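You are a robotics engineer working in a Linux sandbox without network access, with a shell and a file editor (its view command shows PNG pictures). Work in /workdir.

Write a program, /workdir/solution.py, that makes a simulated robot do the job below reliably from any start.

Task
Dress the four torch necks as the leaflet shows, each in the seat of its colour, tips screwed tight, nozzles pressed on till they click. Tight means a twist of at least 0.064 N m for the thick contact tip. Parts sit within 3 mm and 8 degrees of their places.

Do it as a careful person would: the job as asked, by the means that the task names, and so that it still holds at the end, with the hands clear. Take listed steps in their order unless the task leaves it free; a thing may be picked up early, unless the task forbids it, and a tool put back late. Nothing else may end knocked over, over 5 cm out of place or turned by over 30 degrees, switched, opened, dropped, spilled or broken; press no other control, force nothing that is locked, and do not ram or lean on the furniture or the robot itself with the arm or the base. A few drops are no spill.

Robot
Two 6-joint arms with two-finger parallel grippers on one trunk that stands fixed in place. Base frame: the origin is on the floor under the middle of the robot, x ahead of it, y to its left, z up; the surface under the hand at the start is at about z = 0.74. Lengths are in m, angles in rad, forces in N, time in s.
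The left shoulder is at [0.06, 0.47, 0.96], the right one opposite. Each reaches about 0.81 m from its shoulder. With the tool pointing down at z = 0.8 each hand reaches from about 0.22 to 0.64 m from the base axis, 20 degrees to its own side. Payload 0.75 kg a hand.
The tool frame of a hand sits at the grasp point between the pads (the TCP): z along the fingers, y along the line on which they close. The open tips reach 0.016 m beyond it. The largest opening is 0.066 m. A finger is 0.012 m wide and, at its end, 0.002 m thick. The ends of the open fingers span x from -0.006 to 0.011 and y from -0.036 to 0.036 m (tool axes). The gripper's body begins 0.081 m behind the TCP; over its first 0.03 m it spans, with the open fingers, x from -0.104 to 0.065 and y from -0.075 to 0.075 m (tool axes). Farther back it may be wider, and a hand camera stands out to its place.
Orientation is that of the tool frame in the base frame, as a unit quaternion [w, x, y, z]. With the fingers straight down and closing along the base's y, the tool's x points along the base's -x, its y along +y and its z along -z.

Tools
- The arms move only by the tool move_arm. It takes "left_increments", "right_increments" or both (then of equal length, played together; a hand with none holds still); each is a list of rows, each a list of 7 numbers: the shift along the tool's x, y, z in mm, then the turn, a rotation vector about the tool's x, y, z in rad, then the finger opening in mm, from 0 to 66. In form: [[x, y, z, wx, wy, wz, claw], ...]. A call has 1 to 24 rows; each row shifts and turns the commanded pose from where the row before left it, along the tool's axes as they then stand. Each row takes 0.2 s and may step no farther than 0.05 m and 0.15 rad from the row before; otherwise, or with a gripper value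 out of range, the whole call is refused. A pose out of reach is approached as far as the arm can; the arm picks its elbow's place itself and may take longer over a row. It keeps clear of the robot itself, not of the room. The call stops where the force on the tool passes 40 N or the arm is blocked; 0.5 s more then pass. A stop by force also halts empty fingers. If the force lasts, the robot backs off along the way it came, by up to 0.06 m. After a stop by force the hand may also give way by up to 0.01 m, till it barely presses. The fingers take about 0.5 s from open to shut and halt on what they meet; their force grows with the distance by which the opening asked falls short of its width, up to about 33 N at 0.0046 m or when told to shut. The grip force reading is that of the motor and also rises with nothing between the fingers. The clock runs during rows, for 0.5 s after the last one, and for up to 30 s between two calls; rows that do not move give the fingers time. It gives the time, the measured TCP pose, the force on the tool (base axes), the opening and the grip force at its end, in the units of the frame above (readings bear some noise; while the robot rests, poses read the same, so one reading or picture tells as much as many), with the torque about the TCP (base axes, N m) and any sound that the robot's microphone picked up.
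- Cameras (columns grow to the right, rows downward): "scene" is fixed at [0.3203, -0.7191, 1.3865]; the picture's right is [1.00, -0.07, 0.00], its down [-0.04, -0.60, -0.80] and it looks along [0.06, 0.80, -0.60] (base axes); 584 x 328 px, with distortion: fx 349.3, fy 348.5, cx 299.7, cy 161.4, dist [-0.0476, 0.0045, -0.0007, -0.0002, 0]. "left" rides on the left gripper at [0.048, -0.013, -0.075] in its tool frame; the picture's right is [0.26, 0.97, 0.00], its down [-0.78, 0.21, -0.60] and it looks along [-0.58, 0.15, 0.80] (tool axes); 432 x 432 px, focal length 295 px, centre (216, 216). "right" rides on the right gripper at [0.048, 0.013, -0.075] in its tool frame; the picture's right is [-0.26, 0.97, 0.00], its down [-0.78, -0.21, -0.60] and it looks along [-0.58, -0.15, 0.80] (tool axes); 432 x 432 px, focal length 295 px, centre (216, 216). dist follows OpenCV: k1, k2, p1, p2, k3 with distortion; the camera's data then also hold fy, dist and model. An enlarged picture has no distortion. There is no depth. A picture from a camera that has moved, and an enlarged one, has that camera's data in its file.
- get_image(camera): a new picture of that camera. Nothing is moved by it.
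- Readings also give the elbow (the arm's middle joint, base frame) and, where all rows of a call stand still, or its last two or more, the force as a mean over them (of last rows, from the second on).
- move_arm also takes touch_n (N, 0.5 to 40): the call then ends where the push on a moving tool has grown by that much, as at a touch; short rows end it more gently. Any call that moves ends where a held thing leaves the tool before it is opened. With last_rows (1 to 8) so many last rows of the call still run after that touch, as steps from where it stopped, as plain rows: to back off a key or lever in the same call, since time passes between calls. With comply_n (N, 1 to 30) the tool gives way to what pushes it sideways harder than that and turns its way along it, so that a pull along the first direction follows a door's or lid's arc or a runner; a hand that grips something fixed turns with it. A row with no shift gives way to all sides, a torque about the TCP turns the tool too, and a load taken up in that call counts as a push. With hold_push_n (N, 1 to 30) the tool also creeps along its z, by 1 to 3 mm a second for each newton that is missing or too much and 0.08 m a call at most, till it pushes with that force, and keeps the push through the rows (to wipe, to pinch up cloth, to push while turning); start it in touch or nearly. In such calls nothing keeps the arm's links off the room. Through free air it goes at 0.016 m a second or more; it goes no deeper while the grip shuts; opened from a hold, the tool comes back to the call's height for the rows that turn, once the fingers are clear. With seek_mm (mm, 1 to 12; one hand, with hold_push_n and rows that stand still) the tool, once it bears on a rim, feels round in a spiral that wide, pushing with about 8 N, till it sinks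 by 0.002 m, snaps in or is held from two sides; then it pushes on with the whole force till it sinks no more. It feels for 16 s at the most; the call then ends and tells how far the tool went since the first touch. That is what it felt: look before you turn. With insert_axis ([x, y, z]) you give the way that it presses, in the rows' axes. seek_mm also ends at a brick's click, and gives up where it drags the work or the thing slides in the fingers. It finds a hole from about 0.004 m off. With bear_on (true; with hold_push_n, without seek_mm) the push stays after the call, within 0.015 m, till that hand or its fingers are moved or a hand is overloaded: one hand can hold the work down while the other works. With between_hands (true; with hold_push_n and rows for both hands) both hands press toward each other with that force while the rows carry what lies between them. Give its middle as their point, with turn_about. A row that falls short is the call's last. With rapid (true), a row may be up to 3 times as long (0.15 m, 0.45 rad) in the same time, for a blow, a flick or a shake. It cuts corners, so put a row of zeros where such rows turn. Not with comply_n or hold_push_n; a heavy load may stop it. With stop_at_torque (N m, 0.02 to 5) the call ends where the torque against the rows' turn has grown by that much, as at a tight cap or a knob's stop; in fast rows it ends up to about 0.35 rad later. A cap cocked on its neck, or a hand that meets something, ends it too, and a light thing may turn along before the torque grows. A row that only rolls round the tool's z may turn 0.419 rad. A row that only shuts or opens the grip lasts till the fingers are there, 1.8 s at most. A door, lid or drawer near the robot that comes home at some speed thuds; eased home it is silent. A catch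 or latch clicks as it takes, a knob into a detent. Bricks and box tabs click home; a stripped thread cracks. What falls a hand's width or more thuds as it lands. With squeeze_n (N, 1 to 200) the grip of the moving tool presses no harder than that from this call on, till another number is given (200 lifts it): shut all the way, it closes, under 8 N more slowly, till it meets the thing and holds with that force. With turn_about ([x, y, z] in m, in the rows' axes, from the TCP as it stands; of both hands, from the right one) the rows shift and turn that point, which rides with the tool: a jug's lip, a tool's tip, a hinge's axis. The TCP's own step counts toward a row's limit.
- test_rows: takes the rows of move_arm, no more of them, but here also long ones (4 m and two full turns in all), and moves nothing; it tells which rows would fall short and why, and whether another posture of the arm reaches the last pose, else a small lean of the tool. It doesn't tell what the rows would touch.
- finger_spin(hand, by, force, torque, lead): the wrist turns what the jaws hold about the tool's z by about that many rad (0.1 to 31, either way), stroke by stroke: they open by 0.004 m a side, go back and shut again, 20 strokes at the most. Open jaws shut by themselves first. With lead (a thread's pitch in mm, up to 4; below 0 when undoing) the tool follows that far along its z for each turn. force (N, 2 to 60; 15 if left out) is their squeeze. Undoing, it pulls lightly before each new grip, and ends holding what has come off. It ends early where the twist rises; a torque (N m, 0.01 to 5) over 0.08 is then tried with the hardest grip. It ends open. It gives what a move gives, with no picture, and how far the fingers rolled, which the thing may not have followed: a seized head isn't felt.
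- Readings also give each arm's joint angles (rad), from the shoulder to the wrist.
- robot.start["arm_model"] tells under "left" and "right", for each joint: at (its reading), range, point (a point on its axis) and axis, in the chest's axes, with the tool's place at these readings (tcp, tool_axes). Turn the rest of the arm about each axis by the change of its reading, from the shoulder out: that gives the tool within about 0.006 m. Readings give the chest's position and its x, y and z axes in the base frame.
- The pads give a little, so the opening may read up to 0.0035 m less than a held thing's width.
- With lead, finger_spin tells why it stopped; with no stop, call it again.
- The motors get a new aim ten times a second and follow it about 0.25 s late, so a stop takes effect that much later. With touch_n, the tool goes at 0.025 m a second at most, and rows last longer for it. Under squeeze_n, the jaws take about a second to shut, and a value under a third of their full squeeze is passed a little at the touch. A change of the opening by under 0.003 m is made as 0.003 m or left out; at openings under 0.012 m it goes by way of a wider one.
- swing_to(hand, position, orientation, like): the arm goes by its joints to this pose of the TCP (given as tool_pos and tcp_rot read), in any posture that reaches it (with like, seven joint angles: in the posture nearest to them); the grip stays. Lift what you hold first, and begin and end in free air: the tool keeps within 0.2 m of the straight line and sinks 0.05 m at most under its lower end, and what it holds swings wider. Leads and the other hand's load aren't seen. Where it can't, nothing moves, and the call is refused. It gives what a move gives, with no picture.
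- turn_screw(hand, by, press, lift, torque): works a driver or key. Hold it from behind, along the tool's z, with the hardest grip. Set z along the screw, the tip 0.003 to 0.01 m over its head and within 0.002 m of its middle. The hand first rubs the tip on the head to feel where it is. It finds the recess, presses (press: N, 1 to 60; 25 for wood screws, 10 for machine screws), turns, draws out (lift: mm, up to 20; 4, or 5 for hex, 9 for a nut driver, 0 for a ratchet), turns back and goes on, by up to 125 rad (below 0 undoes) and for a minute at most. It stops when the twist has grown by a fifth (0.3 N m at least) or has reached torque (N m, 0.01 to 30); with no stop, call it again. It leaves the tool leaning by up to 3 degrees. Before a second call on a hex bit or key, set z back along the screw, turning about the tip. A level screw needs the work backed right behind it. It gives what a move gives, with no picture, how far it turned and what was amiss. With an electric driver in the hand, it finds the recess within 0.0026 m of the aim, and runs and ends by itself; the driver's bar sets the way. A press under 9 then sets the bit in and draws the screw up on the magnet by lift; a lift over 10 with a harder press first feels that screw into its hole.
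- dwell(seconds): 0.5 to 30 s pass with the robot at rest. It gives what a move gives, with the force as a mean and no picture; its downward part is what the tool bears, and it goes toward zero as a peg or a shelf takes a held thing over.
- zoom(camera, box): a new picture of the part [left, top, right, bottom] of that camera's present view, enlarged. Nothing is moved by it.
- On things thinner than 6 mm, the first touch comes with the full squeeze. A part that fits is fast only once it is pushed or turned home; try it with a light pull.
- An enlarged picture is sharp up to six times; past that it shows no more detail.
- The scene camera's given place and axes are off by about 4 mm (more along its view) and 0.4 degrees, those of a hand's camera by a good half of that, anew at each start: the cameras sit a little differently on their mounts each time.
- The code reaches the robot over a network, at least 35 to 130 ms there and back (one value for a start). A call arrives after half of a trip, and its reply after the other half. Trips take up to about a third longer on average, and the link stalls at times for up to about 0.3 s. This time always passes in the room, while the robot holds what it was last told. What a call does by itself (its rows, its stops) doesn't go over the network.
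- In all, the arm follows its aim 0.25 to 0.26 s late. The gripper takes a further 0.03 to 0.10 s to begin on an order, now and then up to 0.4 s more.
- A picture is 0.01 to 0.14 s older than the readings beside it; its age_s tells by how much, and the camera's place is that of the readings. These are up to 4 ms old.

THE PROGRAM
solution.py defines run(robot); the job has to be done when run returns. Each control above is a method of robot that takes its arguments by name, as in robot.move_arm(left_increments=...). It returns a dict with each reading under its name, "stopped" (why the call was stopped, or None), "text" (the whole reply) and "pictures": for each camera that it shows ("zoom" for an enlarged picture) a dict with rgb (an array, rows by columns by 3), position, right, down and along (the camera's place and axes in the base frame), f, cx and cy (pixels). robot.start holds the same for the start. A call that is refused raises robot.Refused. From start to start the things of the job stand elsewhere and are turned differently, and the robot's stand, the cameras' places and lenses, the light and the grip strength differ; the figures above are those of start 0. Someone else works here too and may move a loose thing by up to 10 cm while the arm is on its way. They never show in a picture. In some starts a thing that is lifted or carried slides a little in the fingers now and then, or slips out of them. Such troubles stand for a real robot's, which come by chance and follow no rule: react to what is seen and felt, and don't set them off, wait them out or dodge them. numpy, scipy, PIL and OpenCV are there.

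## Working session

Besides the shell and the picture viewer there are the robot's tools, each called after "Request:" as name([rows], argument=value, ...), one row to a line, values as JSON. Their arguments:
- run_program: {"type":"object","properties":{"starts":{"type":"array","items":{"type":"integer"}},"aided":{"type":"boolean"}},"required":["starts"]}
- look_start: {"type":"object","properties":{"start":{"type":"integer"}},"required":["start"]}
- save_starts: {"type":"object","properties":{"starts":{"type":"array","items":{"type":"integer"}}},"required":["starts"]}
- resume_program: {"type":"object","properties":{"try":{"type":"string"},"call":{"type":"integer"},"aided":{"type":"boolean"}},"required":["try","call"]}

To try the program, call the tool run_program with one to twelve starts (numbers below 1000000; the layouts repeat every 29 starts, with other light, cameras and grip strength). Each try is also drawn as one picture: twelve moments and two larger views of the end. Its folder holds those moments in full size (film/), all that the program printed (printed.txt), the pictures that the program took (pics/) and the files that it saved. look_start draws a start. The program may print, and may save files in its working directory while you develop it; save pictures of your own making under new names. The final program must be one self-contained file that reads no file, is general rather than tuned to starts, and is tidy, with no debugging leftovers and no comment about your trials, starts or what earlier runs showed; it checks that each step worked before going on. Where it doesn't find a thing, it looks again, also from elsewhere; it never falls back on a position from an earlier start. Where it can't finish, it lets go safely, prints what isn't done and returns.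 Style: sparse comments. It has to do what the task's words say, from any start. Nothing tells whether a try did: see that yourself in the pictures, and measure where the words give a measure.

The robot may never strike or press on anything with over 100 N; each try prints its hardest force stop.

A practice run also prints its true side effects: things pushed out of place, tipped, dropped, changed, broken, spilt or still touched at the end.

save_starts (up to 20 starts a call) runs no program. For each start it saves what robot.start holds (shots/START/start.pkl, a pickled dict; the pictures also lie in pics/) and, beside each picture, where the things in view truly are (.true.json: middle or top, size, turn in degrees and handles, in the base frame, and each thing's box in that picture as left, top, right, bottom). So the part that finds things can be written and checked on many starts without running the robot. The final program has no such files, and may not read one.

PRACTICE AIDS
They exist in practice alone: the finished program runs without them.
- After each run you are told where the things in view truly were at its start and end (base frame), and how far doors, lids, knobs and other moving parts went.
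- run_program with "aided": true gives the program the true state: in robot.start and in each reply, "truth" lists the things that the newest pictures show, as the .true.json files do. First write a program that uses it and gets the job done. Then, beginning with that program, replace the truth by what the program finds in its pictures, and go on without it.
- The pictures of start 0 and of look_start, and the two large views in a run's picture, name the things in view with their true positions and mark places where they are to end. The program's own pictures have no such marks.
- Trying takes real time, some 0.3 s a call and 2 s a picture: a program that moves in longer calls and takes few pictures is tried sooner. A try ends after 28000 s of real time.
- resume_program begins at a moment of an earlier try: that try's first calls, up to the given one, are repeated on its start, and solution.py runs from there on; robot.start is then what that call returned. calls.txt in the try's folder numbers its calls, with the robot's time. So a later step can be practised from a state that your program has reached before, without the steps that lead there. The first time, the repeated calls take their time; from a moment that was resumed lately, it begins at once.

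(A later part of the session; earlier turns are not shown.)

```bash
cd /workdir && cat src/plan.py src/arm.py
```

```text
def room(world, arm, q, opening=None, held=None, skip=(), floor=TABLE):
    """How much more room than needed the arm, and what it holds, has at each joint vector."""
    T = arm.model(q)
    P, keep = gripper_shell(arm.hand, arm.claw / 1e3 if opening is None else opening)
    if held is not None:
        P, keep = np.vstack([P, apply(held.T, held.shape.shell)]), np.concatenate([keep, np.zeros(len(held.shape.shell))])
    elbow, wrist = (apply(arm.base(arm.errors), p) for p in chain(arm.hand, q)[:2])
    forearm = np.linspace(elbow, wrist, 7, axis=-2)
    return np.minimum((world.gaps(apply(T, P), skip, floor) - keep).min(-1), world.gaps(forearm, skip, within=0.08).min(-1) - 0.05)


def clear_of_trunk(hand, q):
    wrist, T = chain(hand, q)[1::2]
    P = np.concatenate([wrist[..., None, :], apply(T, [(-0.1, 0, -0.11), (0.06, 0, -0.08), (0, 0, 0)])], -2)
    return (P[..., 0] > 0.17).all(-1)


def exits(arm, q):
    """Postures a little away from q, higher or drawn back, the nearest first."""
    T, lifted = arm.model(q), [q - a * np.eye(6)[1] for a in (0, 0.1, 0.2, 0.35, 0.5)]
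    moves = (0, 0.05), (0, 0.1), (0, 0.17), (0.04, 0), (0.04, 0.06), (0.05, 0.13), (0.1, 0.05), (0.1, 0.15)
    drawn = [arm.reach(shifted(backed(T, back), up * EZ), np.sign(q[4])) for back, up in moves]
    return sorted(lifted + [p for p in drawn if ease(p) > 0.1 and np.abs(p - q).max() < 1], key=lambda p: np.abs(p - q).sum())


def route(world, arm, start, goal, margin=0.012):
    """Joint vectors that lead the arm clear of everything to goal, or None. On the way it keeps above all loose parts.

    Where an end has less room than the margin, the room has to grow with the distance from it.
    """
    ends = np.array([start, goal])

    def room_at(q):
        return room(world, arm, q, held=arm.held, floor=TABLE + 0.025)
    tight = room_at(ends) - 0.001

    @functools.cache
    def clear(a, b, growth):
        path = between(arm.hand, a, b, 0.012, 0.09)
        away = [np.abs(offset(fk(arm.hand, q), fk(arm.hand, path)) * (1, 1, 1, 0.1, 0.1, 0.1)).sum(1) for q in ends]
        need = np.minimum(margin, np.min(tight[:, None] + growth * np.array(away), 0))
        return all((room_at(path[k::4]) >= need[k::4]).all() for k in range(min(4, len(path))))

    pairs = sorted(itertools.product(exits(arm, start), exits(arm, goal)), key=lambda pair: np.abs(ends - pair).sum())
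    for growth, raised, (p, q) in itertools.product((0.15, 0.06, 0.015), (0, 0.3, 0.6), pairs):
        middle = (p + q) / 2 - raised * np.eye(6)[1]
        # The wrist passes its straight posture with all other joints at rest.
        over = [np.where(np.arange(6) == 4, 0.3 * np.sign(end[4]), middle) for end in (p, q) if p[4] * q[4] < 0]
        stops = [tuple(s) for s in [start, p] + (over or [middle] * (raised > 0)) + [q, goal]]
        legs = list(zip(stops, stops[1:]))
        if all(clear(a, b, growth) for a, b in legs[-1:] + legs[:-1]):
            return [np.array(b) for a, b in legs if a != b] or [goal]
    return None


def widest(world, arm, poses, flip, openings, skip):
    """The widest of these openings that leaves the fingers room at all the poses."""
    q = arm.reach(np.array(poses), flip)
    return max(openings, key=lambda o: min(room(world, arm, q, o, None, skip, TABLE - 0.001).min(), 0.0015) + 1e-3 * o)


def viewpoints(arm, target, distances, slants):
    """Joint vectors from which the camera has the target ahead of the fingertips, and the slant of each view."""
    distance, slant, side, spin, flip = combinations(distances, slants, np.arange(0, 6.28, 0.4), np.arange(0, 6.28, 0.4), (1, -1))
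    R = aim(side, slant, spin)
    q = arm.reach(pose(R @ rx(-0.25), target - distance[:, None] * R[..., 2]) @ inv(arm.mount), flip)
    ok = ease(q) > 0.4
    ok[ok] = clear_of_trunk(arm.hand, q[ok])
    return q[ok], slant[ok]


def grasp(tilt, height, pad):
    """The tool's pose in a part's frame: leaned by tilt from straight down, with the point pad (x, z) on the part's axis."""
    R = aim(0, np.radians(tilt))
    return pose(R, height * EZ - R @ (pad[0], 0, pad[1]))


def upright_grasp(tilt, lowest):
    """A grasp of a short standing part, with the fingertips at a given height."""
    t = np.radians(tilt)
    return grasp(tilt, lowest + 0.004 * np.cos(t) + 0.006 * np.sin(t), (0.005, 0.012))


def lying_grasp(tilt, height, below):
    """A grasp of a lying part, with the fingertips a given way below its axis."""
    lean = np.radians(abs(90 - tilt))
    return grasp(tilt, height, (0.003, 0.016 - (below - 0.005 * np.sin(lean)) / np.cos(lean)))


AZIMUTHS = np.arange(72) * np.pi / 36
GRASPS = {NECK: [grasp(tilt, height, (0.004, 0.008)) for tilt, height in ((25, 0.065), (38, 0.055), (50, 0.045), (62, 0.042))],
          RING: [upright_grasp(tilt, 0.002) for tilt in (20, 30, 40, 50)],
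          DIFFUSER: [upright_grasp(tilt, 0.006) for tilt in (20, 30, 40, 50)] + [lying_grasp(tilt, 0.0105, 0.007) for tilt in (60, 80)],
          TIP: [lying_grasp(tilt, 0.019, 0.0045) for tilt in (55, 68, 80, 95, 110)],
          NOZZLE: [lying_grasp(tilt, 0.028, 0.011) for tilt in (55, 68, 80, 95, 110)]}
# Heights of a part's lower end above the neck's: where it is just clear, where it starts to fit closely, where it rests.
LEVELS = {NECK: (FOOT, FOOT, 0), RING: (0.134, 0.112, 0.085), DIFFUSER: (0.134, 0.134, 0.112), TIP: (0.134, 0.134, 0.1255),
          NOZZLE: (0.16, 0.131, 0.095)}


def stances(world, arm, T, opening, skip, lifts=(0.04,)):
    """The cost (inf: unfit) of tool poses from which the hand is also to draw back and to rise, and the wrist's flip for each."""
    shape, T = T.shape[:-2], T.reshape(-1, 4, 4)
    fingertips = apply(T, [p for side in (-1, 1) for p in finger_corners(opening, side, FINGER[:2])])
    costs = np.full((2, len(T)), np.inf)
    for cost, flip in zip(costs, (1, -1)):
        i = np.flatnonzero((ease(arm.reach(T, flip)) > 0.08) & (fingertips[..., 2].min(-1) > TABLE + 0.0005))
        qs = np.array([arm.reach(P, flip) for P in [T[i], backed(T[i], 0.04)] + [shifted(T[i], h * EZ) for h in lifts]])
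        easy, space = ease(qs).min(0), np.full(len(i), 0.009)
        ok = (easy > 0.08) & clear_of_trunk(arm.hand, qs).all(0) & (np.ptp(qs, axis=0).max(-1) < 1)
        for q in qs:
            for k in np.array_split(np.flatnonzero(ok), ok.sum() // 300 + 1) if ok.any() else ():
                space[k] = np.minimum(space[k], room(world, arm, q[k], opening, None, skip, TABLE - 0.008))
            ok &= space > 0
        cost[i[ok]] = 0.2 / easy[ok] + 0.003 / (space[ok] + 0.001) + np.abs(qs[0, ok]) @ (0, 0, 0, 0.05, 0, 0.02) - 0.5
    return costs.min(0).reshape(shape), (1 - 2 * costs.argmin(0)).reshape(shape)


def direct_grasps(shape, P):
    """Tool poses [grasp, turn] at a part that rests at P, by the grasps with which it can be put in its place."""
    turns = AZIMUTHS[::2] if abs(P[2, 2]) > 0.8 else np.array([0, -0.1, 0.1])
    return P @ pose(rz(turns)) @ np.array(GRASPS[shape])[:, None]


def taking_costs(world, arms, thing, P):
    """The cost [arm, grasp] of taking a part from the table, were it to rest at P."""
    T = direct_grasps(thing.shape, P)
    return np.array([stances(world, arm, T, 2 * thing.shape.radius + 0.007, [thing])[0].min(-1) for arm in arms])


def station_stances(world, arm, shape, station, grasps, azimuths=AZIMUTHS):
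    """Stances [grasp, azimuth] at a part that is in its place on a station."""
    clear, _, rest = LEVELS[shape]
    T = station.T @ pose(rz(azimuths), rest * EZ) @ np.array(grasps)[:, None]
    skip = [t for t in world.stack(station) if t.shape is shape]
    return stances(world, arm, T, 2 * shape.radius + 0.009, skip, ((clear - rest) / 2, clear - rest + 0.015))


def loose_holds(thing, lifting):
    """Other ways to take hold of a part on the table, to lift it or just to drag it: tool poses, opening, skew and cost."""
    shape, r = thing.shape, thing.shape.posts[:, 0].max()
    if thing.upright:
        yaw, spots, sways = 0, [shape.length], (0, -0.12, 0.12)
        ways = [(2 * r + 0.006, d, 0, 0.6 - 100 * d) for d in (0.004, 0.006)] if lifting else [(0, 0.005 if shape is RING else 0.002, 0, 0)]
    else:
        yaw, sways = np.arctan2(thing.T[1, 2], thing.T[0, 2]), (0, -0.15, 0.15, -0.3, 0.3)
        spots = {TIP: (0.013, 0.018, 0.023), NOZZLE: (0.012, 0.028, 0.04), NECK: (0.045, 0.065)}.get(shape, [shape.length / 2])
        if lifting:
            ways = [(2 * r / np.cos(s) + 0.01 * abs(np.tan(s)) + 0.006, max(0.0035, 0.45 * r), s, abs(s)) for s in (0, -0.35, 0.35, -0.7, 0.7)]
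        else:
            ways = [(2 * r * np.sin(a), -r * np.cos(a), 0, 1 - a) for a in (0.55, 0.9)]
    for opening, depth, skew, cost in ways:
        heading, lean, sway, spot = combinations(AZIMUTHS[::2] if thing.upright else (0, np.pi), np.arange(-10, 11) * 0.095, sways, spots)
        R = ry(np.pi - lean)
        edge = np.column_stack([0.0034 + np.clip(0.0075 * lean, -0.003, 0.003), 0 * lean, np.full(len(lean), 0.016)])
        p = np.outer(max(depth, 0) / 2 * np.tan(lean), EX) - depth * EZ - (R @ edge[..., None])[..., 0]
        T = pose(rz(yaw + skew + heading) @ rx(sway), apply(thing.T, np.outer(spot, EZ))) @ pose(R, p)
        yield T, opening, skew, cost + np.abs(sway) + 0.3 * np.abs(lean) + 20 * np.abs(spot - np.median(spots))


Hold = collections.namedtuple("Hold", "cost arm T flip opening skew")


def best_hold(world, arms, thing, lifting, noise=np.zeros):
    holds = []
    for T, opening, skew, extra in loose_holds(thing, lifting):
        for arm in arms:
            cost, flip = stances(world, arm, T, opening, [thing])
            k = (cost + extra + noise(len(T))).argmin()
            holds.append(Hold(cost[k] + extra[k], arm, T[k], flip[k], opening, skew))
    return min(holds, key=lambda h: h.cost + noise(1)[0])


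def free_spots(world, shape, upright, arms):
    """Resting poses [spot, turn] with room around them, those within easy reach of the arms first."""
    xy = np.column_stack(combinations(*(np.arange(a + 0.045, b - 0.045, 0.02) for a, b in WORK_AREA.T + ((0.02, 0), (0, 0)))))
    X = np.column_stack([xy, np.full(len(xy), TABLE + 0.006)])
    spare = world.gaps(X, floor=0, within=0.1) - (shape.radius if upright else shape.length / 2) - 0.022
    strain = sum(np.abs(np.linalg.norm(xy - arm.shoulder[:2], axis=1) - 0.42) for arm in arms) - 3 * np.minimum(spare, 0.02)
    order = [i for i in np.argsort(strain) if spare[i] > 0]
    return [np.array([resting(shape, upright, xy[i], yaw) for yaw in AZIMUTHS[::4]]) for i in order]


def longest_arc(world, arm, station, G):
    """The longest smooth run of azimuths, clockwise, through which the hand can turn a contact tip."""
    azimuths, best = -np.arange(-72, 73) * np.pi / 36, (0, None, None)
    T = station.T @ pose(rz(azimuths), (LEVELS[TIP][2] + 0.002) * EZ) @ G
    cost, flip = stances(world, arm, T, 0.026, [t for t in world.stack(station) if t.shape is TIP], (0.004,))
    q = arm.reach(T, flip)
    breaks = np.flatnonzero(~(np.abs(np.diff(q, axis=0)).max(1) < 0.3) | (cost[1:] > 0.9) | (cost[:-1] > 0.9))
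    for run in np.split(np.arange(len(T)), breaks + 1):
        if len(run) > best[0]:
            best = len(run), azimuths[run], flip[run[0]]
    return best


class NeckRoutes:
    """A neck's foot fits its seat only two ways round, and an arm reaches a station only from some sides, if at all.

    So a neck may have to be set down in a free pocket or seat and taken anew. Turns count in steps of 5 degrees.
    """

    def __init__(self, world, arms):
        self.stations, scene, costs = world.pockets + world.seats, copy.copy(world), []
        for other in self.stations + [None]:
            scene.things = world.loose() + ([Thing(NECK, other.T, other)] if other else [])
            costs.append([[station_stances(scene, arm, NECK, s, GRASPS[NECK])[0] for s in self.stations] for arm in arms])
        self.beside = np.array(costs)

    def costs(self, goal, taken):
        """The cost of a stance [arm, station, grasp, azimuth], and those left for a neck that is held [arm, grasp, turn
        in the hand] or that stands [station, turn]."""
        taken, goal = [self.stations.index(s) for s in taken], self.stations.index(goal)
        stance = 1 + self.beside[taken + [-1]].max(0)
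        stance[:, taken] = np.inf
        azimuth, turn_ = np.ogrid[:72, :36]
        standing = np.full((8, 36), np.inf)
        for _ in range(5):
            standing[4:, 1:], standing[goal, 0] = np.inf, 0
            held = (stance[..., None] + standing[:, None, (azimuth + turn_) % 36]).min((1, 3))
            standing = (stance[..., None] + held[:, None, :, (turn_ - azimuth) % 36]).min((0, 2, 3))
            standing[4:] += 1.5
        standing[4:, 1:], standing[goal, 0] = np.inf, 0
        return stance, np.minimum(held, 99), standing

    def best_order(self, goals, seated):
        """The order in which to move the necks; goals maps where each stands to its seat."""
        @functools.cache
        def finish(done):
            options = []
            for start in goals.keys() - done:
                taken = seated + [goals[s] if s in done else s for s in goals if s is not start]
                stance, held, _ = self.costs(goals[start], taken)
                cost = min((stance[:, self.stations.index(start)].min(-1) + held.mean(-1)).min(), 99) + 99 * (goals[start] in taken)
                later, order = finish(done | {start})
                options.append((cost + later, [start] + order))
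            return min(options, key=lambda o: o[0], default=(0, []))
        return finish(frozenset())


class Link:
    """The robot and its newest readings."""

    def __init__(self, robot):
        self.robot, self.now = robot, robot.start

    def call(self, name, **args):
        try:
            reply = getattr(self.robot, name)(**args)
        except self.robot.Refused as refusal:
            raise Setback(f"a call was refused: {refusal}") from refusal
        if "clock" in reply:
            self.now = reply
        return reply


class Arm:
    """One arm. Joint vectors are readings; poses are true ones in the world frame, by way of the calibration."""

    # Spread of the errors: joint offsets, base pose, tool pose, sag of shoulder, elbow and wrist.
    SPREAD = np.array([.02, .01, .01, .06, .03, .06, .04, .04, .004, .008, .008, .1,
                       .001, .001, .001, .003, .003, .003, .0003, .001, .001])
    SLACK = np.radians([0.28, 0.72, 0.4, 0.15, 0.15, 0.2])
    DEAD = np.radians([0.02, 0.03, 0.04, 0.12, 0.12, 0.3])
    TRUST = np.array([0.7, 0.65, 0.6, 0.4, 0.4, 0.4])
    STIFFNESS = np.array([110, 250, 220, 80, 95, 30])
    DROOP = np.radians([0, 0.7, -0.1, 0.3, 0, 0])

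    def __init__(self, link, hand):
        self.link, self.hand = link, hand
        self.origin, self.errors, self.sights = np.eye(4), np.zeros(len(self.SPREAD)), []
        self.lens = View(link.now["pictures"][hand])
        self.mount = self.given_mount = inv(self.read_pose()) @ self.lens.given
        self.claw, self.held, self.width, self.clicks = 66.0, None, 0, 0
        self.rest = ik(hand, pose(aim(0, 0), SHOULDER[hand] + (0.22, 0, 0.09)), 1)
        self.resync()

    def reading(self, name):
        return self.link.now[f"{self.hand}_{name}"]

    def read_pose(self):
        return pose(Rotation.from_quat(np.roll(self.reading("tcp_rot"), -1)).as_matrix(), self.reading("tool_pos"))

    def joints_at(self, T):
        rough = np.delete(self.reading("joint angles"), 2) * SIGN[self.hand]
        q = ik(self.hand, T, np.copysign(1, rough[4]))
        return q if np.abs(q - rough).max() < 0.03 else rough

    @property
    def q(self):
        return self.joints_at(self.read_pose())

    @property
    def T(self):
        return self.model(self.q)

    @property
    def shoulder(self):
        return apply(self.origin, SHOULDER[self.hand] + self.errors[6:9])

    def resync(self, lead=0):
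        """Infers the commanded joints from the readings and from how far each command leads its joint."""
        self.droop = self.DROOP.copy()
        self.cmd = self.q - self.droop + lead

    def base(self, x):
        s = SHOULDER[self.hand]
        return self.origin @ nudged(pose(p=s), x[6:12]) @ pose(p=-s)

    def bend(self, q, x):
        return x[:6] + gravity_torques(self.hand, q) * (0, x[18], x[19], 0, x[20], 0)

    def model(self, q, x=None):
        x = self.errors if x is None else x
        return self.base(x) @ fk(self.hand, q + self.bend(q, x)) @ nudged(np.eye(4), x[12:18])

    def reach(self, T, flip=None):
        """The readings at which the tool is truly at T. Without flip, the wrist stays as near as it can to where it is."""
        x = self.errors
        if flip is None:
            both = [self.reach(T, f) for f in (1, -1)]
            return both[int(np.abs(both[1] - self.q).sum() < np.abs(both[0] - self.q).sum())]
        q = ik(self.hand, inv(self.base(x)) @ T @ inv(nudged(np.eye(4), x[12:18])), flip)
        return q - self.bend(q, x)

    def add_sight(self, view, information):
        """Takes in a view whose pose was fitted to the fixtures."""
        floor = np.diag([3e-4] * 3 + [1e-3] * 3) ** 2
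        weight = np.linalg.cholesky(np.linalg.inv(np.linalg.inv(information + 1e-3 * np.eye(6)) + floor)).T
        self.sights.append((view.q, view.T, weight))
        self.fit_errors()

    def fit_errors(self):
        qs, cameras, weights = map(np.array, zip(*self.sights))

        def residuals(x):
            return (weights @ offset(cameras, self.model(qs, x) @ self.mount)[..., None]).ravel() / 2.5
        self.errors = solve(residuals, self.errors, self.SPREAD * 2.5, 0, 1, 4, len(qs) < 4)[0]

    def picture(self, box=None):
        if box is None:
            view = self.lens = View(self.link.call("get_image", camera=self.hand)["pictures"][self.hand])
        else:
            view = View(self.link.call("zoom", camera=self.hand, box=box)["pictures"]["zoom"], self.lens.gain)
        view.q = self.joints_at(view.given @ inv(self.given_mount))
        view.opening, view.arm, view.T = self.reading("opening"), self, self.mount
        view.blocked = view.covered([finger_corners(view.opening, side, FINGER[:4]) for side in (-1, 1)])
        view.T = self.model(view.q) @ self.mount
        return view

    def close_up(self, X, size):
        """An enlarged picture of a patch of the given size around X."""
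        lens, camera = self.lens, self.T @ self.mount
        half = np.clip(size / 2 * lens.f[0] / apply(inv(camera), X)[2], lens.w / 12, lens.w / 2 - 1)
        centre = np.clip(lens.project(X, camera), half, lens.w - half)
        return self.picture([*map(float, centre - half), *map(float, centre + half)])

    def fit_mount(self, views):
        """Places the camera on the hand by the edges of the own fingers."""
        x = np.zeros(6)
        for reach in (12, 8, 5, 3, 2):
            found = []
            for v in views:
                E = finger_edges(v.opening)
                i, uv, n = v.find_edges(E, reach, nudged(self.given_mount, x), False)
                found.append((v, E[i, :3], uv, n))

            def residuals(y):
                T = nudged(self.given_mount, y)
                return np.concatenate([((v.project(X, T) - uv) * n).sum(1) for v, X, uv, n in found])
            x, r, _ = solve(residuals, x, [0.0015] * 3 + [0.003] * 3, 0, max(0.5, reach / 3), 2)
        self.mount = nudged(self.given_mount, x)
        return np.mean(np.abs(r) < 0.6)

    @property
    def slipped(self):
        return self.held is not None and self.reading("opening") < self.width - 0.003

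    def send(self, path, **options):
        """Plays a list of commanded joint vectors."""
        poses = fk(self.hand, [self.cmd] + list(path))
        steps = inv(poses[:-1]) @ poses[1:]
        rows = np.column_stack([1e3 * steps[:, :3, 3], rotvec(steps[:, :3, :3]), np.full(len(steps), self.claw)]).tolist()
        for i in range(0, len(rows), 24):
            reply = self.link.call("move_arm", **{f"{self.hand}_increments": rows[i:i + 24]}, **options)
            self.clicks += any(line.startswith("heard") and ("snap" in line or "click" in line) for line in reply["text"].splitlines())
            self.cmd = path[min(i + 24, len(rows)) - 1]
            if reply["stopped"]:
                self.cmd, self.droop = self.q, self.DROOP.copy()
                if "seek_mm" not in options:
                    raise Setback(reply["stopped"])
            if self.slipped:
                raise Setback(f"the {self.held} has slipped")

    def follow(self, targets, step=0.045, force=None, point=(0, 0, 0)):
        """Leads the joints through these readings, with their friction allowed for.

        In touch with something, force is what a point of the tool is to exert at the end.
        """
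        if np.isnan(targets).any():
            raise Setback("out of reach")
        path, last, start = [], self.cmd, self.q
        at = start
        for q in targets:
            move = np.where(np.abs(q - at) > self.DEAD, q - at, 0)
            at, lead = at + move, self.SLACK * np.sign(move)
            goal = at - self.droop + lead
            if force is not None:
                goal += (force @ self.base(self.errors)[:3, :3]) @ jacobian(self.hand, at, point) / self.STIFFNESS
            path += list(between(self.hand, last, goal, step, 0.14))
            last = goal
        self.send(path + [last])
        if force is None:
            seen = self.cmd - self.q + self.droop
            slid = (self.q - start) * np.sign(lead) > self.DEAD
            held = np.clip(seen, -self.SLACK, self.SLACK) - seen
            if np.abs(np.diff([start] + list(targets), axis=0)).sum(0).max() > 0.3:
                self.resync(lead)
            else:
                self.droop += np.where(slid, self.TRUST * (lead - seen), held)

    def glide(self, T, step=0.02, **options):
        """Moves the tool to T along a straight line."""
        A, targets = self.T, [self.q]
        d = offset(A, T)
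        n = int(max(np.linalg.norm(d[:3]) / step, np.linalg.norm(d[3:]) / 0.12)) + 1
        for i in range(1, n + 1):
            both = [self.reach(nudged(A, d * i / n), flip) for flip in (1, -1)]
            targets.append(min(both, key=lambda q: np.abs(q - targets[-1]).sum()))
        self.follow(targets[1:], 1.5 * step, **options)

    def rates(self, point):
        return self.base(self.errors)[:3, :3] @ jacobian(self.hand, self.q, point)

    def home_in(self, point, goal, within, weights=np.eye(3), tries=6):
        """Brings a point of the tool to goal, with as few joints moved as will do."""
        for _ in range(tries):
            e, J = weights @ (goal - apply(self.T, point)), weights @ self.rates(point)
            if np.linalg.norm(e) < within:
                break
            moves = [np.linalg.pinv(J * (*use, 0, 0, 0), 0.02) @ e for use in np.ndindex(2, 2, 2)][1:]
            self.follow([self.q + min(moves, key=lambda m: ((J @ m - e) ** 2).sum() + (np.abs(m) > 1e-9).sum() * 1e-7)])

    def sink(self, point, mouth, depth):
        """Lowers a point of the tool through mouth by the shoulder alone, so that the other joints' friction adds no error."""
        rate = self.rates(point)[:, 1]
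        way = rate / -rate[2]
        self.home_in(point, mouth - 0.004 * way, 0.0004, np.eye(3) + np.outer(way + 0.3 * EZ, EZ))
        for extra in (0, 0.002):
            left = apply(self.T, point)[2] - mouth[2] + depth
            if left > 0.001:
                self.follow([self.q + (left + extra) / -rate[2] * np.eye(6)[1]], 0.006, np.zeros(3))

    def seek(self):
        """Feels round for the hole under what is held, and pushes into it."""
        self.send([self.cmd] * 2, hold_push_n=8, seek_mm=3, insert_axis=(-self.T[2, :3]).tolist())
        self.resync()

    def grip(self, opening, squeeze=200):
        self.claw = float(np.clip(1e3 * opening, 0, 66))
        self.send([self.cmd] * 2, squeeze_n=squeeze)
        return self.reading("opening")


def between(hand, a, b, step, angle):
    """Joint vectors from a to b whose tool poses are at most a step and an angle apart."""
    n = 1
    while True:
        path = np.linspace(a, b, n + 1)
        poses = fk(hand, path)
        d = offset(poses[:-1], poses[1:])
        over = max(np.linalg.norm(d[:, :3], axis=1).max() / step, np.linalg.norm(d[:, 3:], axis=1).max() / angle,
                   np.abs(path[1] - path[0]).max() / (1.5 * angle))
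        if over <= 1:
            return path[1:]
        n = max(n + 1, int(n * over))
```

```bash
cd /workdir && cat src/world.py src/find.py src/dev.py
```

```text
class Setback(Exception):
    """A move or a check has failed; the job goes on from what can then be seen."""


class Station:
    """A seat or a pocket; T is the pose of a neck that stands in it."""

    def __init__(self, place, is_seat):
        self.T, self.is_seat, self.colour = pose(p=place), is_seat, None

    def __repr__(self):
        return f"the {self.colour} seat" if self.is_seat else "the holder"


class Thing:
    """A part: T is its pose in the world, or in the tool frame while it is held."""

    def __init__(self, shape, T, station=None):
        self.shape, self.T, self.station = shape, T, station
        self.colour, self.home, self.clicked, self.proud = None, False, False, 0
        self.turn_known = shape not in (NECK, TIP)

    def __repr__(self):
        return f"{self.colour or ''} {self.shape.name}".strip()

    @property
    def middle(self):
        return apply(self.T, self.shape.length / 2 * EZ)

    @property
    def upright(self):
        return abs(self.T[2, 2]) > 0.8


def box_distance(X, lo, hi):
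    d = np.maximum(lo - X, X - hi)
    return np.sqrt((np.maximum(d, 0) ** 2).sum(-1)) + np.minimum(d.max(-1), 0)


def corners(lo, hi):
    return np.column_stack(combinations(*zip(lo, hi)))


class Leaflet:
    """A wedge whose front leans back from the y axis of T, between two values of y."""

    def __init__(self, T, lo, hi, slope=1.05, height=0.27):
        self.T, self.span = T, (lo, hi)
        run = height / np.tan(slope)
        self.corners = apply(T, [(x, y, z) for y in self.span for x, z in ((0, 0), (run, height), (2 * run, 0))])
        self.planes = ConvexHull(self.corners).equations

    def distance(self, X):
        return (X @ self.planes[:, :3].T + self.planes[:, 3]).max(-1)


class World:
    def __init__(self):
        self.boxes = [RAIL, RAIL_LUGS, TIP_REST, HOLDER] + NEIGHBOURS
        self.leaflet = Leaflet(pose(p=(0.085, 0, TABLE)), -0.5, 0.6)
        self.seats = [Station(p - FOOT * EZ, True) for p in SEATS]
        self.pockets = [Station(p, False) for p in POCKETS]
        self.things = [Thing(NECK, s.T, s) for s in self.pockets]
        self.give = 0

    def stack(self, station):
        return [t for t in self.things if t.station is station]

    def loose(self, shape=None):
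        return [t for t in self.things if t.station is None and shape in (None, t.shape)]

    def missing(self, shape):
        return len(self.seats) - sum(t.shape is shape for t in self.things)

    def gaps(self, X, skip=(), floor=TABLE, within=0.035):
        """The distance of each point from the floor and all things; exact up to within. Loose things yield by give."""
        flat = np.reshape(X, (-1, 3))
        out = np.minimum(flat[:, 2] - floor, within)
        i = np.flatnonzero(flat[:, 0] > self.leaflet.corners[:, 0].min() - within)
        out[i] = np.minimum(out[i], self.leaflet.distance(flat[i]))
        low = np.flatnonzero(flat[:, 2] < 0.92 + within)
        P, d = flat[low], out[low]
        x, y, z = P.T.copy()

        def near(lo, hi):
            return np.flatnonzero((z < hi[2] + within) & (y > lo[1] - within) & (y < hi[1] + within)
                                  & (x > lo[0] - within) & (x < hi[0] + within))
        for lo, hi in self.boxes:
            i = near(lo, hi)
            d[i] = np.minimum(d[i], box_distance(P[i], lo, hi))
        for t in self.things:
            if t not in skip:
                ends = np.array([t.T[:3, 3], t.T[:3, 3] + t.shape.length * t.T[:3, 2]])
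                i = near(ends.min(0) - t.shape.radius, ends.max(0) + t.shape.radius)
                if len(i):
                    d[i] = np.minimum(d[i], t.shape.distance((P[i] - t.T[:3, 3]) @ t.T[:3, :3]) + self.give * (t.station is None))
        out[low] = d
        return out.reshape(np.shape(X)[:-1])

    def hidden(self, X, eye, skip=()):
        out = behind_box(X, eye, *RAIL) | behind_box(X, eye, *HOLDER) | behind_box(X, eye, *TIP_REST)
        if not len(X):
            return out
        centre = X.mean(0)
        ray, size = unit(centre - eye), np.linalg.norm(X - centre, axis=1).max()
        for t in self.things:
            if t not in skip and np.linalg.norm(np.cross(t.middle - eye, ray)) < size + t.shape.length:
                out |= t.shape.covers(t.T, X, eye)
        return out


def find_leaflet(views):
    """Triangulates the print on the leaflet and lays a plane through it."""
    sift, marks, points = cv2.SIFT_create(500), [], []
    for v in views:
        far = v.on_plane(np.stack(np.meshgrid(np.arange(v.w), np.arange(v.h)), -1), TABLE)[..., 0] > 0.12
        keys, looks = sift.detectAndCompute(np.clip(v.rgb.mean(2), 0, 255).astype(np.uint8), np.uint8(far & (v.blocked == 0)))
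        if len(keys) > 20:
            marks.append((v.T[:3, 3], unit(v.rays(np.array([k.pt for k in keys]) + 0.5)), looks))
    for k, (eye, rays, looks) in enumerate(marks):
        for other_eye, other_rays, other_looks in marks[:k]:
            pairs = [(a.queryIdx, a.trainIdx) for a, b in cv2.BFMatcher().knnMatch(looks, other_looks, 2) if a.distance < 0.75 * b.distance]
            if pairs:
                a, b, gap = rays[np.array(pairs)[:, 0]], other_rays[np.array(pairs)[:, 1]], other_eye - eye
                n = np.cross(a, b)
                size = np.maximum(np.linalg.norm(n, axis=1), 1e-6)
                X = eye + a * ((np.cross(gap, b) * n).sum(1) / size ** 2)[:, None]
                points += list(X[(size > 0.15) & (np.abs(n @ gap) < 0.002 * size) & (X[:, 2] > TABLE + 0.015) & (X[:, 0] > 0.1)])
    if len(points) < 60:
        return None
    P, best = np.array(points), []
    for a, b, c in np.random.default_rng(0).choice(P, (400, 3)):
        n = np.cross(b - a, c - a)
        if np.linalg.norm(n) > 1e-4 and abs(unit(n)[0]) > 0.6:
            best = max(best, P[np.abs((P - a) @ unit(n)) < 0.003], key=len)
    if len(best) < 50:
        return None
    middle = best.mean(0)
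    n = np.linalg.svd(best - middle, full_matrices=False)[2][2]
    n *= -np.sign(n[0])
    R, slope = rz(np.arctan2(-n[1], -n[0])), np.arccos(n[2])
    T = pose(R, middle - (middle[2] - TABLE) * (EZ + R[:, 0] / np.tan(slope)))
    y = np.sort(apply(inv(T), best)[:, 1])
    return Leaflet(T, min(y[2], y[-3] - LEAFLET_WIDTH), max(y[-3], y[2] + LEAFLET_WIDTH), slope)


def warmth(rgb):
    """How much each pixel looks like copper or like the orange of the rings."""
    r, g, b = np.moveaxis(rgb, -1, 0)
    hue = (g - b) / np.maximum(r - b, 1)
    return np.clip(((r - b) / (r + 12) - 0.16) / 0.16, 0, 1) * np.clip((0.68 - hue) / 0.08, 0, 1) * np.clip((hue - 0.06) / 0.06, 0, 1)


class Overview:
    """Maps of a patch of the table, merged from several views: warmth, lightness and detail at a given height."""

    CELL = 0.0015

    def __init__(self, world, views, area, floor=TABLE):
        self.floor, self.sources = floor, []
        self.xy = np.stack(np.meshgrid(*(np.arange(a, b, self.CELL) for a, b in area.T), indexing="ij"), -1)
        solids = [world.leaflet.corners] + [corners(*b) for b in world.boxes[:4] if b[1, 2] > floor + 0.002]
        solids += [apply(t.T, t.shape.shell) for t in world.things if t.station is not None]
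        for v in views:
            free = 1 - v.covered(solids)
            grey = np.log(v.rgb.mean(2) + 12)
            light = grey - np.log(cv2.medianBlur(np.clip(v.rgb.mean(2), 0, 255).astype(np.uint8), 51) + np.float32(12))
            smooth = cv2.GaussianBlur(grey, (0, 0), 0.8)
            detail = cv2.dilate(smooth, np.ones((5, 5))) - cv2.erode(smooth, np.ones((5, 5)))
            layers = [warmth(v.rgb), np.clip(2.5 * light, -1, 1), np.clip(6 * detail - 0.4, 0, 1), np.ones_like(grey)]
            self.sources.append((v, (np.dstack(layers) * free[..., None]).astype(np.float32)))

    def at(self, height):
        X = np.dstack([self.xy, np.full(self.xy.shape[:2], self.floor + height)])
        total = np.zeros(X.shape[:2] + (4,), np.float32)
        for v, layers in self.sources:
            d = v.T[:3, 3] - X
            weight = (d[..., 2] ** 2 / (d ** 2).sum(-1)) ** 2 * (v.depth(X) > 0.05)
            total += v.sample(layers, v.project(X), cv2.BORDER_CONSTANT) * weight[..., None].astype(np.float32)
        return total[..., :3] / (total[..., 3:] + 0.02), np.minimum(total[..., 3] * 10, 1)


def band(u, v, u0, u1, r0, r1):
    return (u > u0) & (u < u1) & (np.abs(v) < r0 + (r1 - r0) * (u - u0) / (u1 - u0))


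def patterns(shape, upright, yaw):
    """Height and terms (map, weight, region) that tell a part in the maps; regions are given in mm."""
    x, y = np.meshgrid(*[1e3 * Overview.CELL * np.arange(-n, n + 1) for n in [int((shape.length / 2 + 0.02) / Overview.CELL)] * 2],
                       indexing="ij")
    r, u, v = np.hypot(x, y), x * np.cos(yaw) + y * np.sin(yaw), y * np.cos(yaw) - x * np.sin(yaw)
    if shape is RING:
        return 0.009, [(0, 1, (r > 11) & (r < 15)), (0, -0.6, r < 7), (0, -0.6, (r > 19) & (r < 23))]
    if shape is DIFFUSER and upright:
        return 0.019, [(1, 0.9, (r > 7.5) & (r < 10)), (1, -0.5, r < 6.3), (1, -0.4, (r > 11.3) & (r < 13.5)), (0, -1, r < 11)]
    if shape is NOZZLE and upright:
        return 0.06, [(0, 1, (r > 8) & (r < 11)), (0, -1, (r > 17) & (r < 21))]
    if shape is TIP:
        return 0.006, [(0, 1, band(u, v, -16, 16, 4.5, 4.5)), (0, -1.5, band(u, v, -23, 23, 12, 12) & ~band(u, v, -19, 19, 8, 8))]
    if shape is NOZZLE:
        cone = band(u, v, 13, 32, 12, 9)
        return 0.013, [(0, 0.7, cone), (0, -0.7, band(u, v, -5, 40, 20, 17) & ~band(u, v, 9, 36, 16, 13)),
                       (2, 0.4, band(u, v, -32, 8, 12, 12))]
    half, radius = 500 * shape.length, 1e3 * shape.radius
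    return shape.radius, [(2, 0.9, band(u, v, -half, half, radius, radius)), (0, -1, band(u, v, -half, half, radius, radius)),
                          (2, -0.9, band(u, v, -half - 12, half + 12, radius + 12, radius + 12)
                           & ~band(u, v, -half - 6, half + 6, radius + 6, radius + 6))]


def resting(shape, upright, xy, yaw, floor=TABLE):
    """The pose of a part with its middle over xy; a lying one points its top toward yaw."""
    if upright:
        return pose(p=(*xy, floor))
    R = rz(yaw) @ ry(np.pi / 2)
    return pose(R, np.array((*xy, floor + shape.radius)) - R[:, 2] * shape.length / 2)


def candidates(overview, shape, upright):
    """The likeliest poses of a kind of part, each with its score."""
    yaws = [0] if upright else np.arange(0, 6.28 if shape is NOZZLE else 3.14, np.pi / 12)
    maps, scores = overview.at(patterns(shape, upright, 0)[0])[0], []
    for yaw in yaws:
        terms = patterns(shape, upright, yaw)[1]
        scores.append(sum(cv2.filter2D(maps[..., k].copy(), -1, sum(w * m / m.sum() for i, w, m in terms if i == k).astype(np.float32),
                                       borderType=cv2.BORDER_CONSTANT) for k in {t[0] for t in terms}))
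    best, turn_of = np.max(scores, 0), np.argmax(scores, 0)
    peaks = np.argwhere((best >= cv2.dilate(best, np.ones((13, 13)))) & (best > 0.3))
    return sorted(((best[i, j], resting(shape, upright, overview.xy[i, j], yaws[turn_of[i, j]], overview.floor)) for i, j in peaks),
                  key=lambda c: -c[0])[:12]


# Kinds of part, whether they stand, and the score that they need; as they are laid out and as they may fall.
USUAL = ((RING, True, 0.5), (DIFFUSER, True, 0.65), (TIP, False, 0.6), (NOZZLE, False, 0.65))
FALLEN = ((NECK, False, 0.5), (NOZZLE, True, 0.7), (DIFFUSER, False, 0.45), (TIP, False, 0.45), (NOZZLE, False, 0.5),
          (RING, True, 0.38), (DIFFUSER, True, 0.5))


def clearness(world, view, thing):
    X, eye = apply(thing.T, thing.shape.shell[::5]), view.T[:3, 3]
    seen = view.free(view.project(X)) & (view.depth(X) > 0.05) & ~world.hidden(X, eye)
    return seen.mean() ** 2 / np.linalg.norm(thing.middle - eye)


def find_parts(world, views, ghosts):
    """Adds the loose parts that the views show, up to four of a kind; ghosts are things that proved not to be there."""
    rail = RAIL[:, :2] + [[-0.03], [0.03]]
    for area, floor, kinds in ((WORK_AREA, TABLE, USUAL), (rail, RAIL_TOP, USUAL), (WORK_AREA, TABLE, FALLEN), (rail, RAIL_TOP, FALLEN)):
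        kinds = [k for k in kinds if world.missing(k[0])]
        overview = Overview(world, views, area, floor) if kinds else None
        for shape, upright, needed in kinds:
            for score, T in candidates(overview, shape, upright):
                thing = Thing(shape, T)
                taken = world.gaps(apply(T, np.outer((0.25, 0.5, 0.75), shape.length * EZ))).min() < 0.4 * min(shape.radius, shape.length / 2)
                doubts = sum(g.shape is shape and np.linalg.norm(g.middle - thing.middle) < 0.012 for g in ghosts)
                afloat = floor > TABLE and box_distance(thing.middle * (1, 1, 0) + 0.76 * EZ, *RAIL) > 0
                if score > needed and world.missing(shape) and not taken and not afloat and doubts < 2:
                    best = sorted(views, key=lambda v: -clearness(world, v, thing))[:3]
                    fitted, share, _ = fit_on_table(shape, T, [sight(world, v) for v in best], (4, 2, 1.5), False)
                    thing.T = fitted if share > 0.4 else T
                    world.things.append(thing)


def colour_of(world, views, points):
    """The hue shares of the points that points(eye) gives, over all views that show them."""
    seen = [np.zeros((0, 3))]
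    for v in views:
        X = points(v.T[:3, 3])
        X = X[v.free(v.project(X)) & (v.depth(X) > 0.05) & ~world.hidden(X, v.T[:3, 3])]
        if len(X):
            seen.append(v.sample(v.rgb, v.project(X)))
    seen = np.vstack(seen)
    if len(seen) < 6:
        raise Setback("a colour cannot be seen")
    return np.median(seen / seen.sum(1, keepdims=True), 0)


def read_colours(world, views):
    """Names the seats by their labels and gives each neck the name of the label that is most like it."""
    names = {"white": (1, 1, 1), "red": (4, 1, 1), "green": (1, 2.5, 1.3), "blue": (1, 1.8, 4)}
    necks = [t for t in world.things if t.shape is NECK]
    labels = [colour_of(world, views, lambda eye: c + np.outer((-0.01, 0, 0.01), EY)) for c in LABELS]
    sleeves = [colour_of(world, views, lambda eye: apply(t.T, np.outer((0.036, 0.044, 0.052, 0.06), EZ))
                         + 0.0135 * unit((eye - t.middle) * (1, 1, 0))) for t in necks]

    def pairs(a, b):
        return zip(*linear_sum_assignment(np.linalg.norm(np.array(a)[:, None] - np.array(b), axis=-1)))
    for i, j in pairs(labels, [np.divide(c, sum(c)) for c in names.values()]):
        world.seats[i].colour = list(names)[j]
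    for i, j in pairs(sleeves, labels):
        necks[i].colour = world.seats[j].colour


import pickle, time, copy
np.set_printoptions(precision=4, suppress=True, linewidth=170)
LOG = []
_call = Link.call
def _logged(self, name, **k):
    r = _call(self, name, **k)
    LOG.append(None)
    if name not in ('get_image', 'zoom') and JOB is not None:
        hand = k.get('hand') or ('left' if 'left_increments' in k else 'right'); a = JOB.arms[hand == 'right']; self.now = r if 'clock' in r else self.now
        rows = k.get(hand + '_increments', [])
        with open('moves.txt', 'a') as f:
            print('#%d %.1f %s n%d' % (len(LOG), r.get('clock', 0), hand[0], len(rows)), 'p', mm(a.T[:3, 3]), 'q', np.degrees(a.q).round(1), 'F', r.get(hand + '_ft_force'), 'M', r.get(hand + '_wrist_torque'),
                  'op', r.get(hand + '_opening'), r.get(hand + '_grip_force'), {x: y for x, y in k.items() if 'increments' not in x} or '', (r.get('stopped') or '')[:200],
                  *[l[:120] for l in r['text'].splitlines() if l.startswith('heard')], file=f)
        if 'seek_mm' in k or name != 'move_arm': open('moves.txt', 'a').write('    ' + ' | '.join(l for l in r['text'].splitlines() if not l.startswith(('left_', 'right_', 'chest', 'clock')))[:500] + '\n')
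    return r
Link.call = _logged
VIEWS = []
_pic = Arm.picture
def _picture(self, *a, **k):
    v = _pic(self, *a, **k); v.call = len(LOG); v.hand = self.hand; return v
Arm.picture = _picture
def _vstate(self):
    d = {k: v for k, v in self.__dict__.items() if k not in ('rgb', 'blocked')}
    d['raw'] = np.clip(np.round(self.rgb / self.gain), 0, 255).astype(np.uint8); d['blk'] = np.packbits(self.blocked)
    if LIGHT[0]: d['raw'] = _key(d['raw'])
    return d
import hashlib, glob
LIGHT = [False]; PICS = {}
def _key(raw): return hashlib.md5(np.ascontiguousarray(raw[100:110]).tobytes()).hexdigest()
def _vset(self, d):
    if isinstance(d['raw'], str): d['raw'] = cv2.imread(PICS[d['raw']])[..., ::-1] if d['raw'] in PICS else np.zeros((d['h'], d['w'], 3), np.uint8)
    self.__dict__.update(d); self.rgb = d['raw'].astype(np.float32) * d['gain']
    self.blocked = np.unpackbits(d['blk'])[:self.h * self.w].reshape(self.h, self.w)
View.__getstate__ = _vstate; View.__setstate__ = _vset
Link.__getstate__ = lambda s: {'now': {k: v for k, v in s.now.items() if k != 'pictures'}}
def plain(o):
    return o
def dump(name, obj):
    class P(pickle.Pickler):
        def reducer_override(self, o):
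            if isinstance(o, type) and globals().get(o.__name__) is o and o.__module__ == __name__ :
                return eval, ('__import__("sys").modules["builtins"].DEVG[%r]' % o.__name__,)
            if isinstance(o, Shape):
                return eval, ('__import__("sys").modules["builtins"].DEVG[%r]' % o.name.upper(),)
            return NotImplemented
    with open(name, 'wb') as f: P(f).dump(obj)
import builtins; builtins.DEVG = globals()
def light(name, obj):
    LIGHT[0] = True; dump(name, obj); LIGHT[0] = False
def undump(name):
    d = os.path.dirname(name)
    if d not in PICS and 'state' not in name:
        PICS[d] = 1
        for f in glob.glob(d + '/pics/*.png'): PICS[_key(cv2.imread(f)[..., ::-1])] = f
    with open(name, 'rb') as f: return pickle.load(f)
def rep(a, T=None, tag=''):
    e = '' if T is None else 'err %s' % (offset(T, a.T) * [1e3, 1e3, 1e3, 57.3, 57.3, 57.3]).round(2)
    print(tag, a.hand[0], '#%d t %.1f' % (len(LOG), a.link.now['clock']), (a.T[:3, 3] * 1e3).round(1), e, 'F', a.reading('ft_force'), 'op', a.reading('opening'), a.reading('grip_force'))
def draw(v, E, s=1.0, col=(0, 255, 255), im=None, r=1.0):
    if im is None: im = cv2.resize(np.clip(v.rgb[..., ::-1], 0, 255).astype(np.uint8), None, fx=s, fy=s, interpolation=cv2.INTER_CUBIC)
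    for p in v.project(E[:, :3]):
        if abs(p).max() < 2000: cv2.circle(im, (int((p[0] * s - .5) * 16), int((p[1] * s - .5) * 16)), int(16 * r), col, -1, cv2.LINE_AA, 4)
    return im

import sys, os, traceback
NOTES = None; JOB = None
def note(*a):
    global NOTES
    if JOB is None: return
    if NOTES is None: NOTES = open('notes.txt', 'a')
    print('#%d %.0f' % (len(LOG), JOB.arms[0].link.now['clock']), *a, file=NOTES); NOTES.flush()
def mm(x, d=1): return (np.asarray(x) * 1e3).round(d)
def overlay(tag, shape, T, sights, extra=None):
    if JOB is None: return
    ims = []
    for v, cam, hid in sights[:2]:
        eye = cam[:3, 3]; E = shape.edges(apply(inv(T), eye), 0.002)
        if extra: E = np.vstack([E, extra(apply(inv(T), eye))])
        E = moved(T, E)
        if hid: E = E[~hid(E[:, :3], eye)]
        keep = v.T; v.T = cam; ims.append(draw(v, E, r=0.8)); v.T = keep
    cv2.imwrite('f%04d_%s.jpg' % (len(LOG), tag), np.hstack(ims), [1, 85])
    light('f%04d_%s.pkl' % (len(LOG), tag), (shape, T, [s[0] for s in sights], JOB.world))
def wrap_fn(name, after):
    f = globals()[name]
    def g(*a, **k):
        r = f(*a, **k); after(sys._getframe(1).f_code.co_name, r, *a, **k); return r
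    globals()[name] = g
def _table(who, r, shape, T, sights, *a):
    if who != 'find_parts':
        note('  table', shape.name, '%.2f/%d' % r[1:], mm(offset(T, r[0])[[0, 1, 5]])); overlay('table%d' % (r[1] * 100), shape, r[0], sights)
def _hand(who, r, shape, T, views, reaches, spread=0, extra=None):
    W = views[0].arm.T @ r[0]
    note('  hand', shape.name, '%.2f/%d' % r[1:], mm(offset(T, r[0])), 'yaw %.1f' % np.degrees(np.arctan2(W[1, 0], W[0, 0])) if extra else '')
    overlay('hand', shape, r[0], [(v, v.arm.mount, lambda X, eye, v=v: behind_fingers(X, eye, v.opening)) for v in views], extra)
BEST = [None]
def _shifted(who, r, shape, T, sights, *a):
    if who == '<genexpr>':
        if BEST[0] is None or BEST[0][0][1] < r[1]: BEST[0] = r, shape, sights
        return
    note('  ' + who, getattr(shape, 'name', 'target'), '%.2f/%d' % r[1:], mm(r[0][:3, 3] - T[:3, 3])); overlay(who, shape, r[0], sights)
wrap_fn('fit_on_table', _table); wrap_fn('fit_in_hand', _hand); wrap_fn('fit_shifted', _shifted)
def wrap_m(cls, name, before=None, after=None):
    f = getattr(cls, name)
    def g(self, *a, **k):
        if before: before(self, *a, **k)
        r = None
        try:
            r = f(self, *a, **k); return r
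        finally:
            if after: after(self, r, *a, **k)
    g.__name__ = name; setattr(cls, name, g)
def deg(x): return np.degrees(x).round().astype(int)
def _hold(h): return '%s cost %.1f tilt %d az %d op %.0f skew %.1f q %s' % (h.arm.hand, h.cost, deg(np.arccos(-h.T[2, 2])), deg(np.arctan2(h.T[1, 2], h.T[0, 2])), h.opening * 1e3, h.skew, deg(h.arm.reach(h.T, h.flip)))
FITS = []
wrap_fn('fit_shape', lambda who, r, *a, **k: who == 'fit' and FITS.append(r))
def _confirm(s, r, t, views):
    b = max(FITS[-(3 if t.shape is TIP else len(np.arange(LEVELS[t.shape][2], LEVELS[t.shape][0], 0.004))):], key=lambda f: (f[1] - 0.35) * f[2]); FITS.clear()
    note('  confirm' if r is not None else '  UNSEEN', t, '%.2f/%d' % b[1:], 'proud', mm(t.proud, 2), 'home', t.home); overlay('confirm', t.shape, b[0], [sight(s.world, v, [t]) for v in views])
def _state(s, *a):
    global JOB
    s.n = len(LOG); dump('state%04d.pkl' % len(LOG), s)
if 'Job' in globals():
    wrap_m(Worker, 'take', lambda s, t, h: note('TAKE', t, mm(t.middle, 0), _hold(h)), lambda s, r, t, h: note('  width', mm(h.arm.width)))
    wrap_m(Worker, 'drag', lambda s, t, h: note('DRAG', t, mm(t.middle, 0), _hold(h)), lambda s, r, t, h: note('  now', mm(t.middle, 0)))
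    wrap_m(Worker, 'inspect', lambda s, t: note('INSPECT', t, mm(t.middle, 0)))
    wrap_m(Worker, 'set_down', lambda s, a, w: note('SETDOWN', a.held))
    wrap_m(Worker, 'let_go', lambda s, a, T, st=None: note('  letgo', mm(T[:3, 3], 0), 'err', mm((a.T @ a.held.T)[:3, 3] - T[:3, 3]), 'op', a.reading('opening'), 'clicks', a.clicks))
    wrap_m(Worker, 'put', lambda s, a, st, az, f: note('PUT', a.held, st, a.hand, 'az', deg(az), 'q', deg(a.reach(st.T @ pose(rz(az), LEVELS[a.held.shape][2] * EZ) @ inv(a.held.T), f))))
    wrap_m(Worker, 'press_again', lambda s, t: note('PRESS', t, t.station))
    wrap_m(Worker, 'screw', lambda s, t: note('SCREW', t.station))
    wrap_m(Worker, 'measure', None, _confirm)
    wrap_m(Worker, 'travel', None, lambda s, r, a, g: np.abs(a.q - g).max() > 0.08 and note('  travel missed', deg(g), deg(a.q)))
    wrap_m(Arm, 'sink', None, lambda a, r, p, m, d: note('  sink', mm(apply(a.T, p) - m), 'F', a.reading('ft_force'), 'op', a.reading('opening')))
    wrap_m(Arm, 'seek', lambda a: setattr(a, 'p0', (a.T @ a.held.T)[:3, 3]), lambda a, r: note('  seek', mm((a.T @ a.held.T)[:3, 3] - a.p0) if a.held else '', 'F', a.reading('ft_force')))
    wrap_m(Arm, 'fit_mount', None, lambda a, r, v: note('mount', a.hand, len(v), r, mm(offset(a.given_mount, a.mount))))
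    wrap_m(Job, 'take_sight', lambda s, v, sp: setattr(v, 'T0', v.T), lambda s, r, v, sp: note('  sight', r, '%d/%.2f' % getattr(v, 'quality', (0, 0)), mm([np.linalg.norm(x) for x in np.split(offset(v.T0, v.T), 2)])))
    wrap_m(Job, 'survey', lambda s, *a: a and dump('views.pkl', list(a[0])), lambda s, r, *a: note('SURVEY', [(t.shape.name[0], *mm(t.middle[:2], 0).astype(int).tolist()) for t in s.world.loose()], 'leaflet', mm(s.world.leaflet.T[:2, 3], 0)))
    wrap_m(Job, 'recover', lambda s: note('RECOVER'))
    for n in ('clear_corners', 'next_neck', 'next_part'): wrap_m(Job, n, _state)
    wrap_m(Job, '__init__', lambda s, r: None, lambda s, r, rb: globals().__setitem__('JOB', s))
    def _sb(self, *a):
        Exception.__init__(self, *a); note('!! SETBACK', *a, '<', *[f.name for f in traceback.extract_stack()[-9:-1] if f.name != 'g'][::-1][:5])
    Setback.__init__ = _sb
def resumed(robot, path):
    global JOB
    JOB = j = undump(path); link = j.arms[0].link; link.robot = robot; link.now = robot.start; LOG[:] = [None] * j.n
    return j
```

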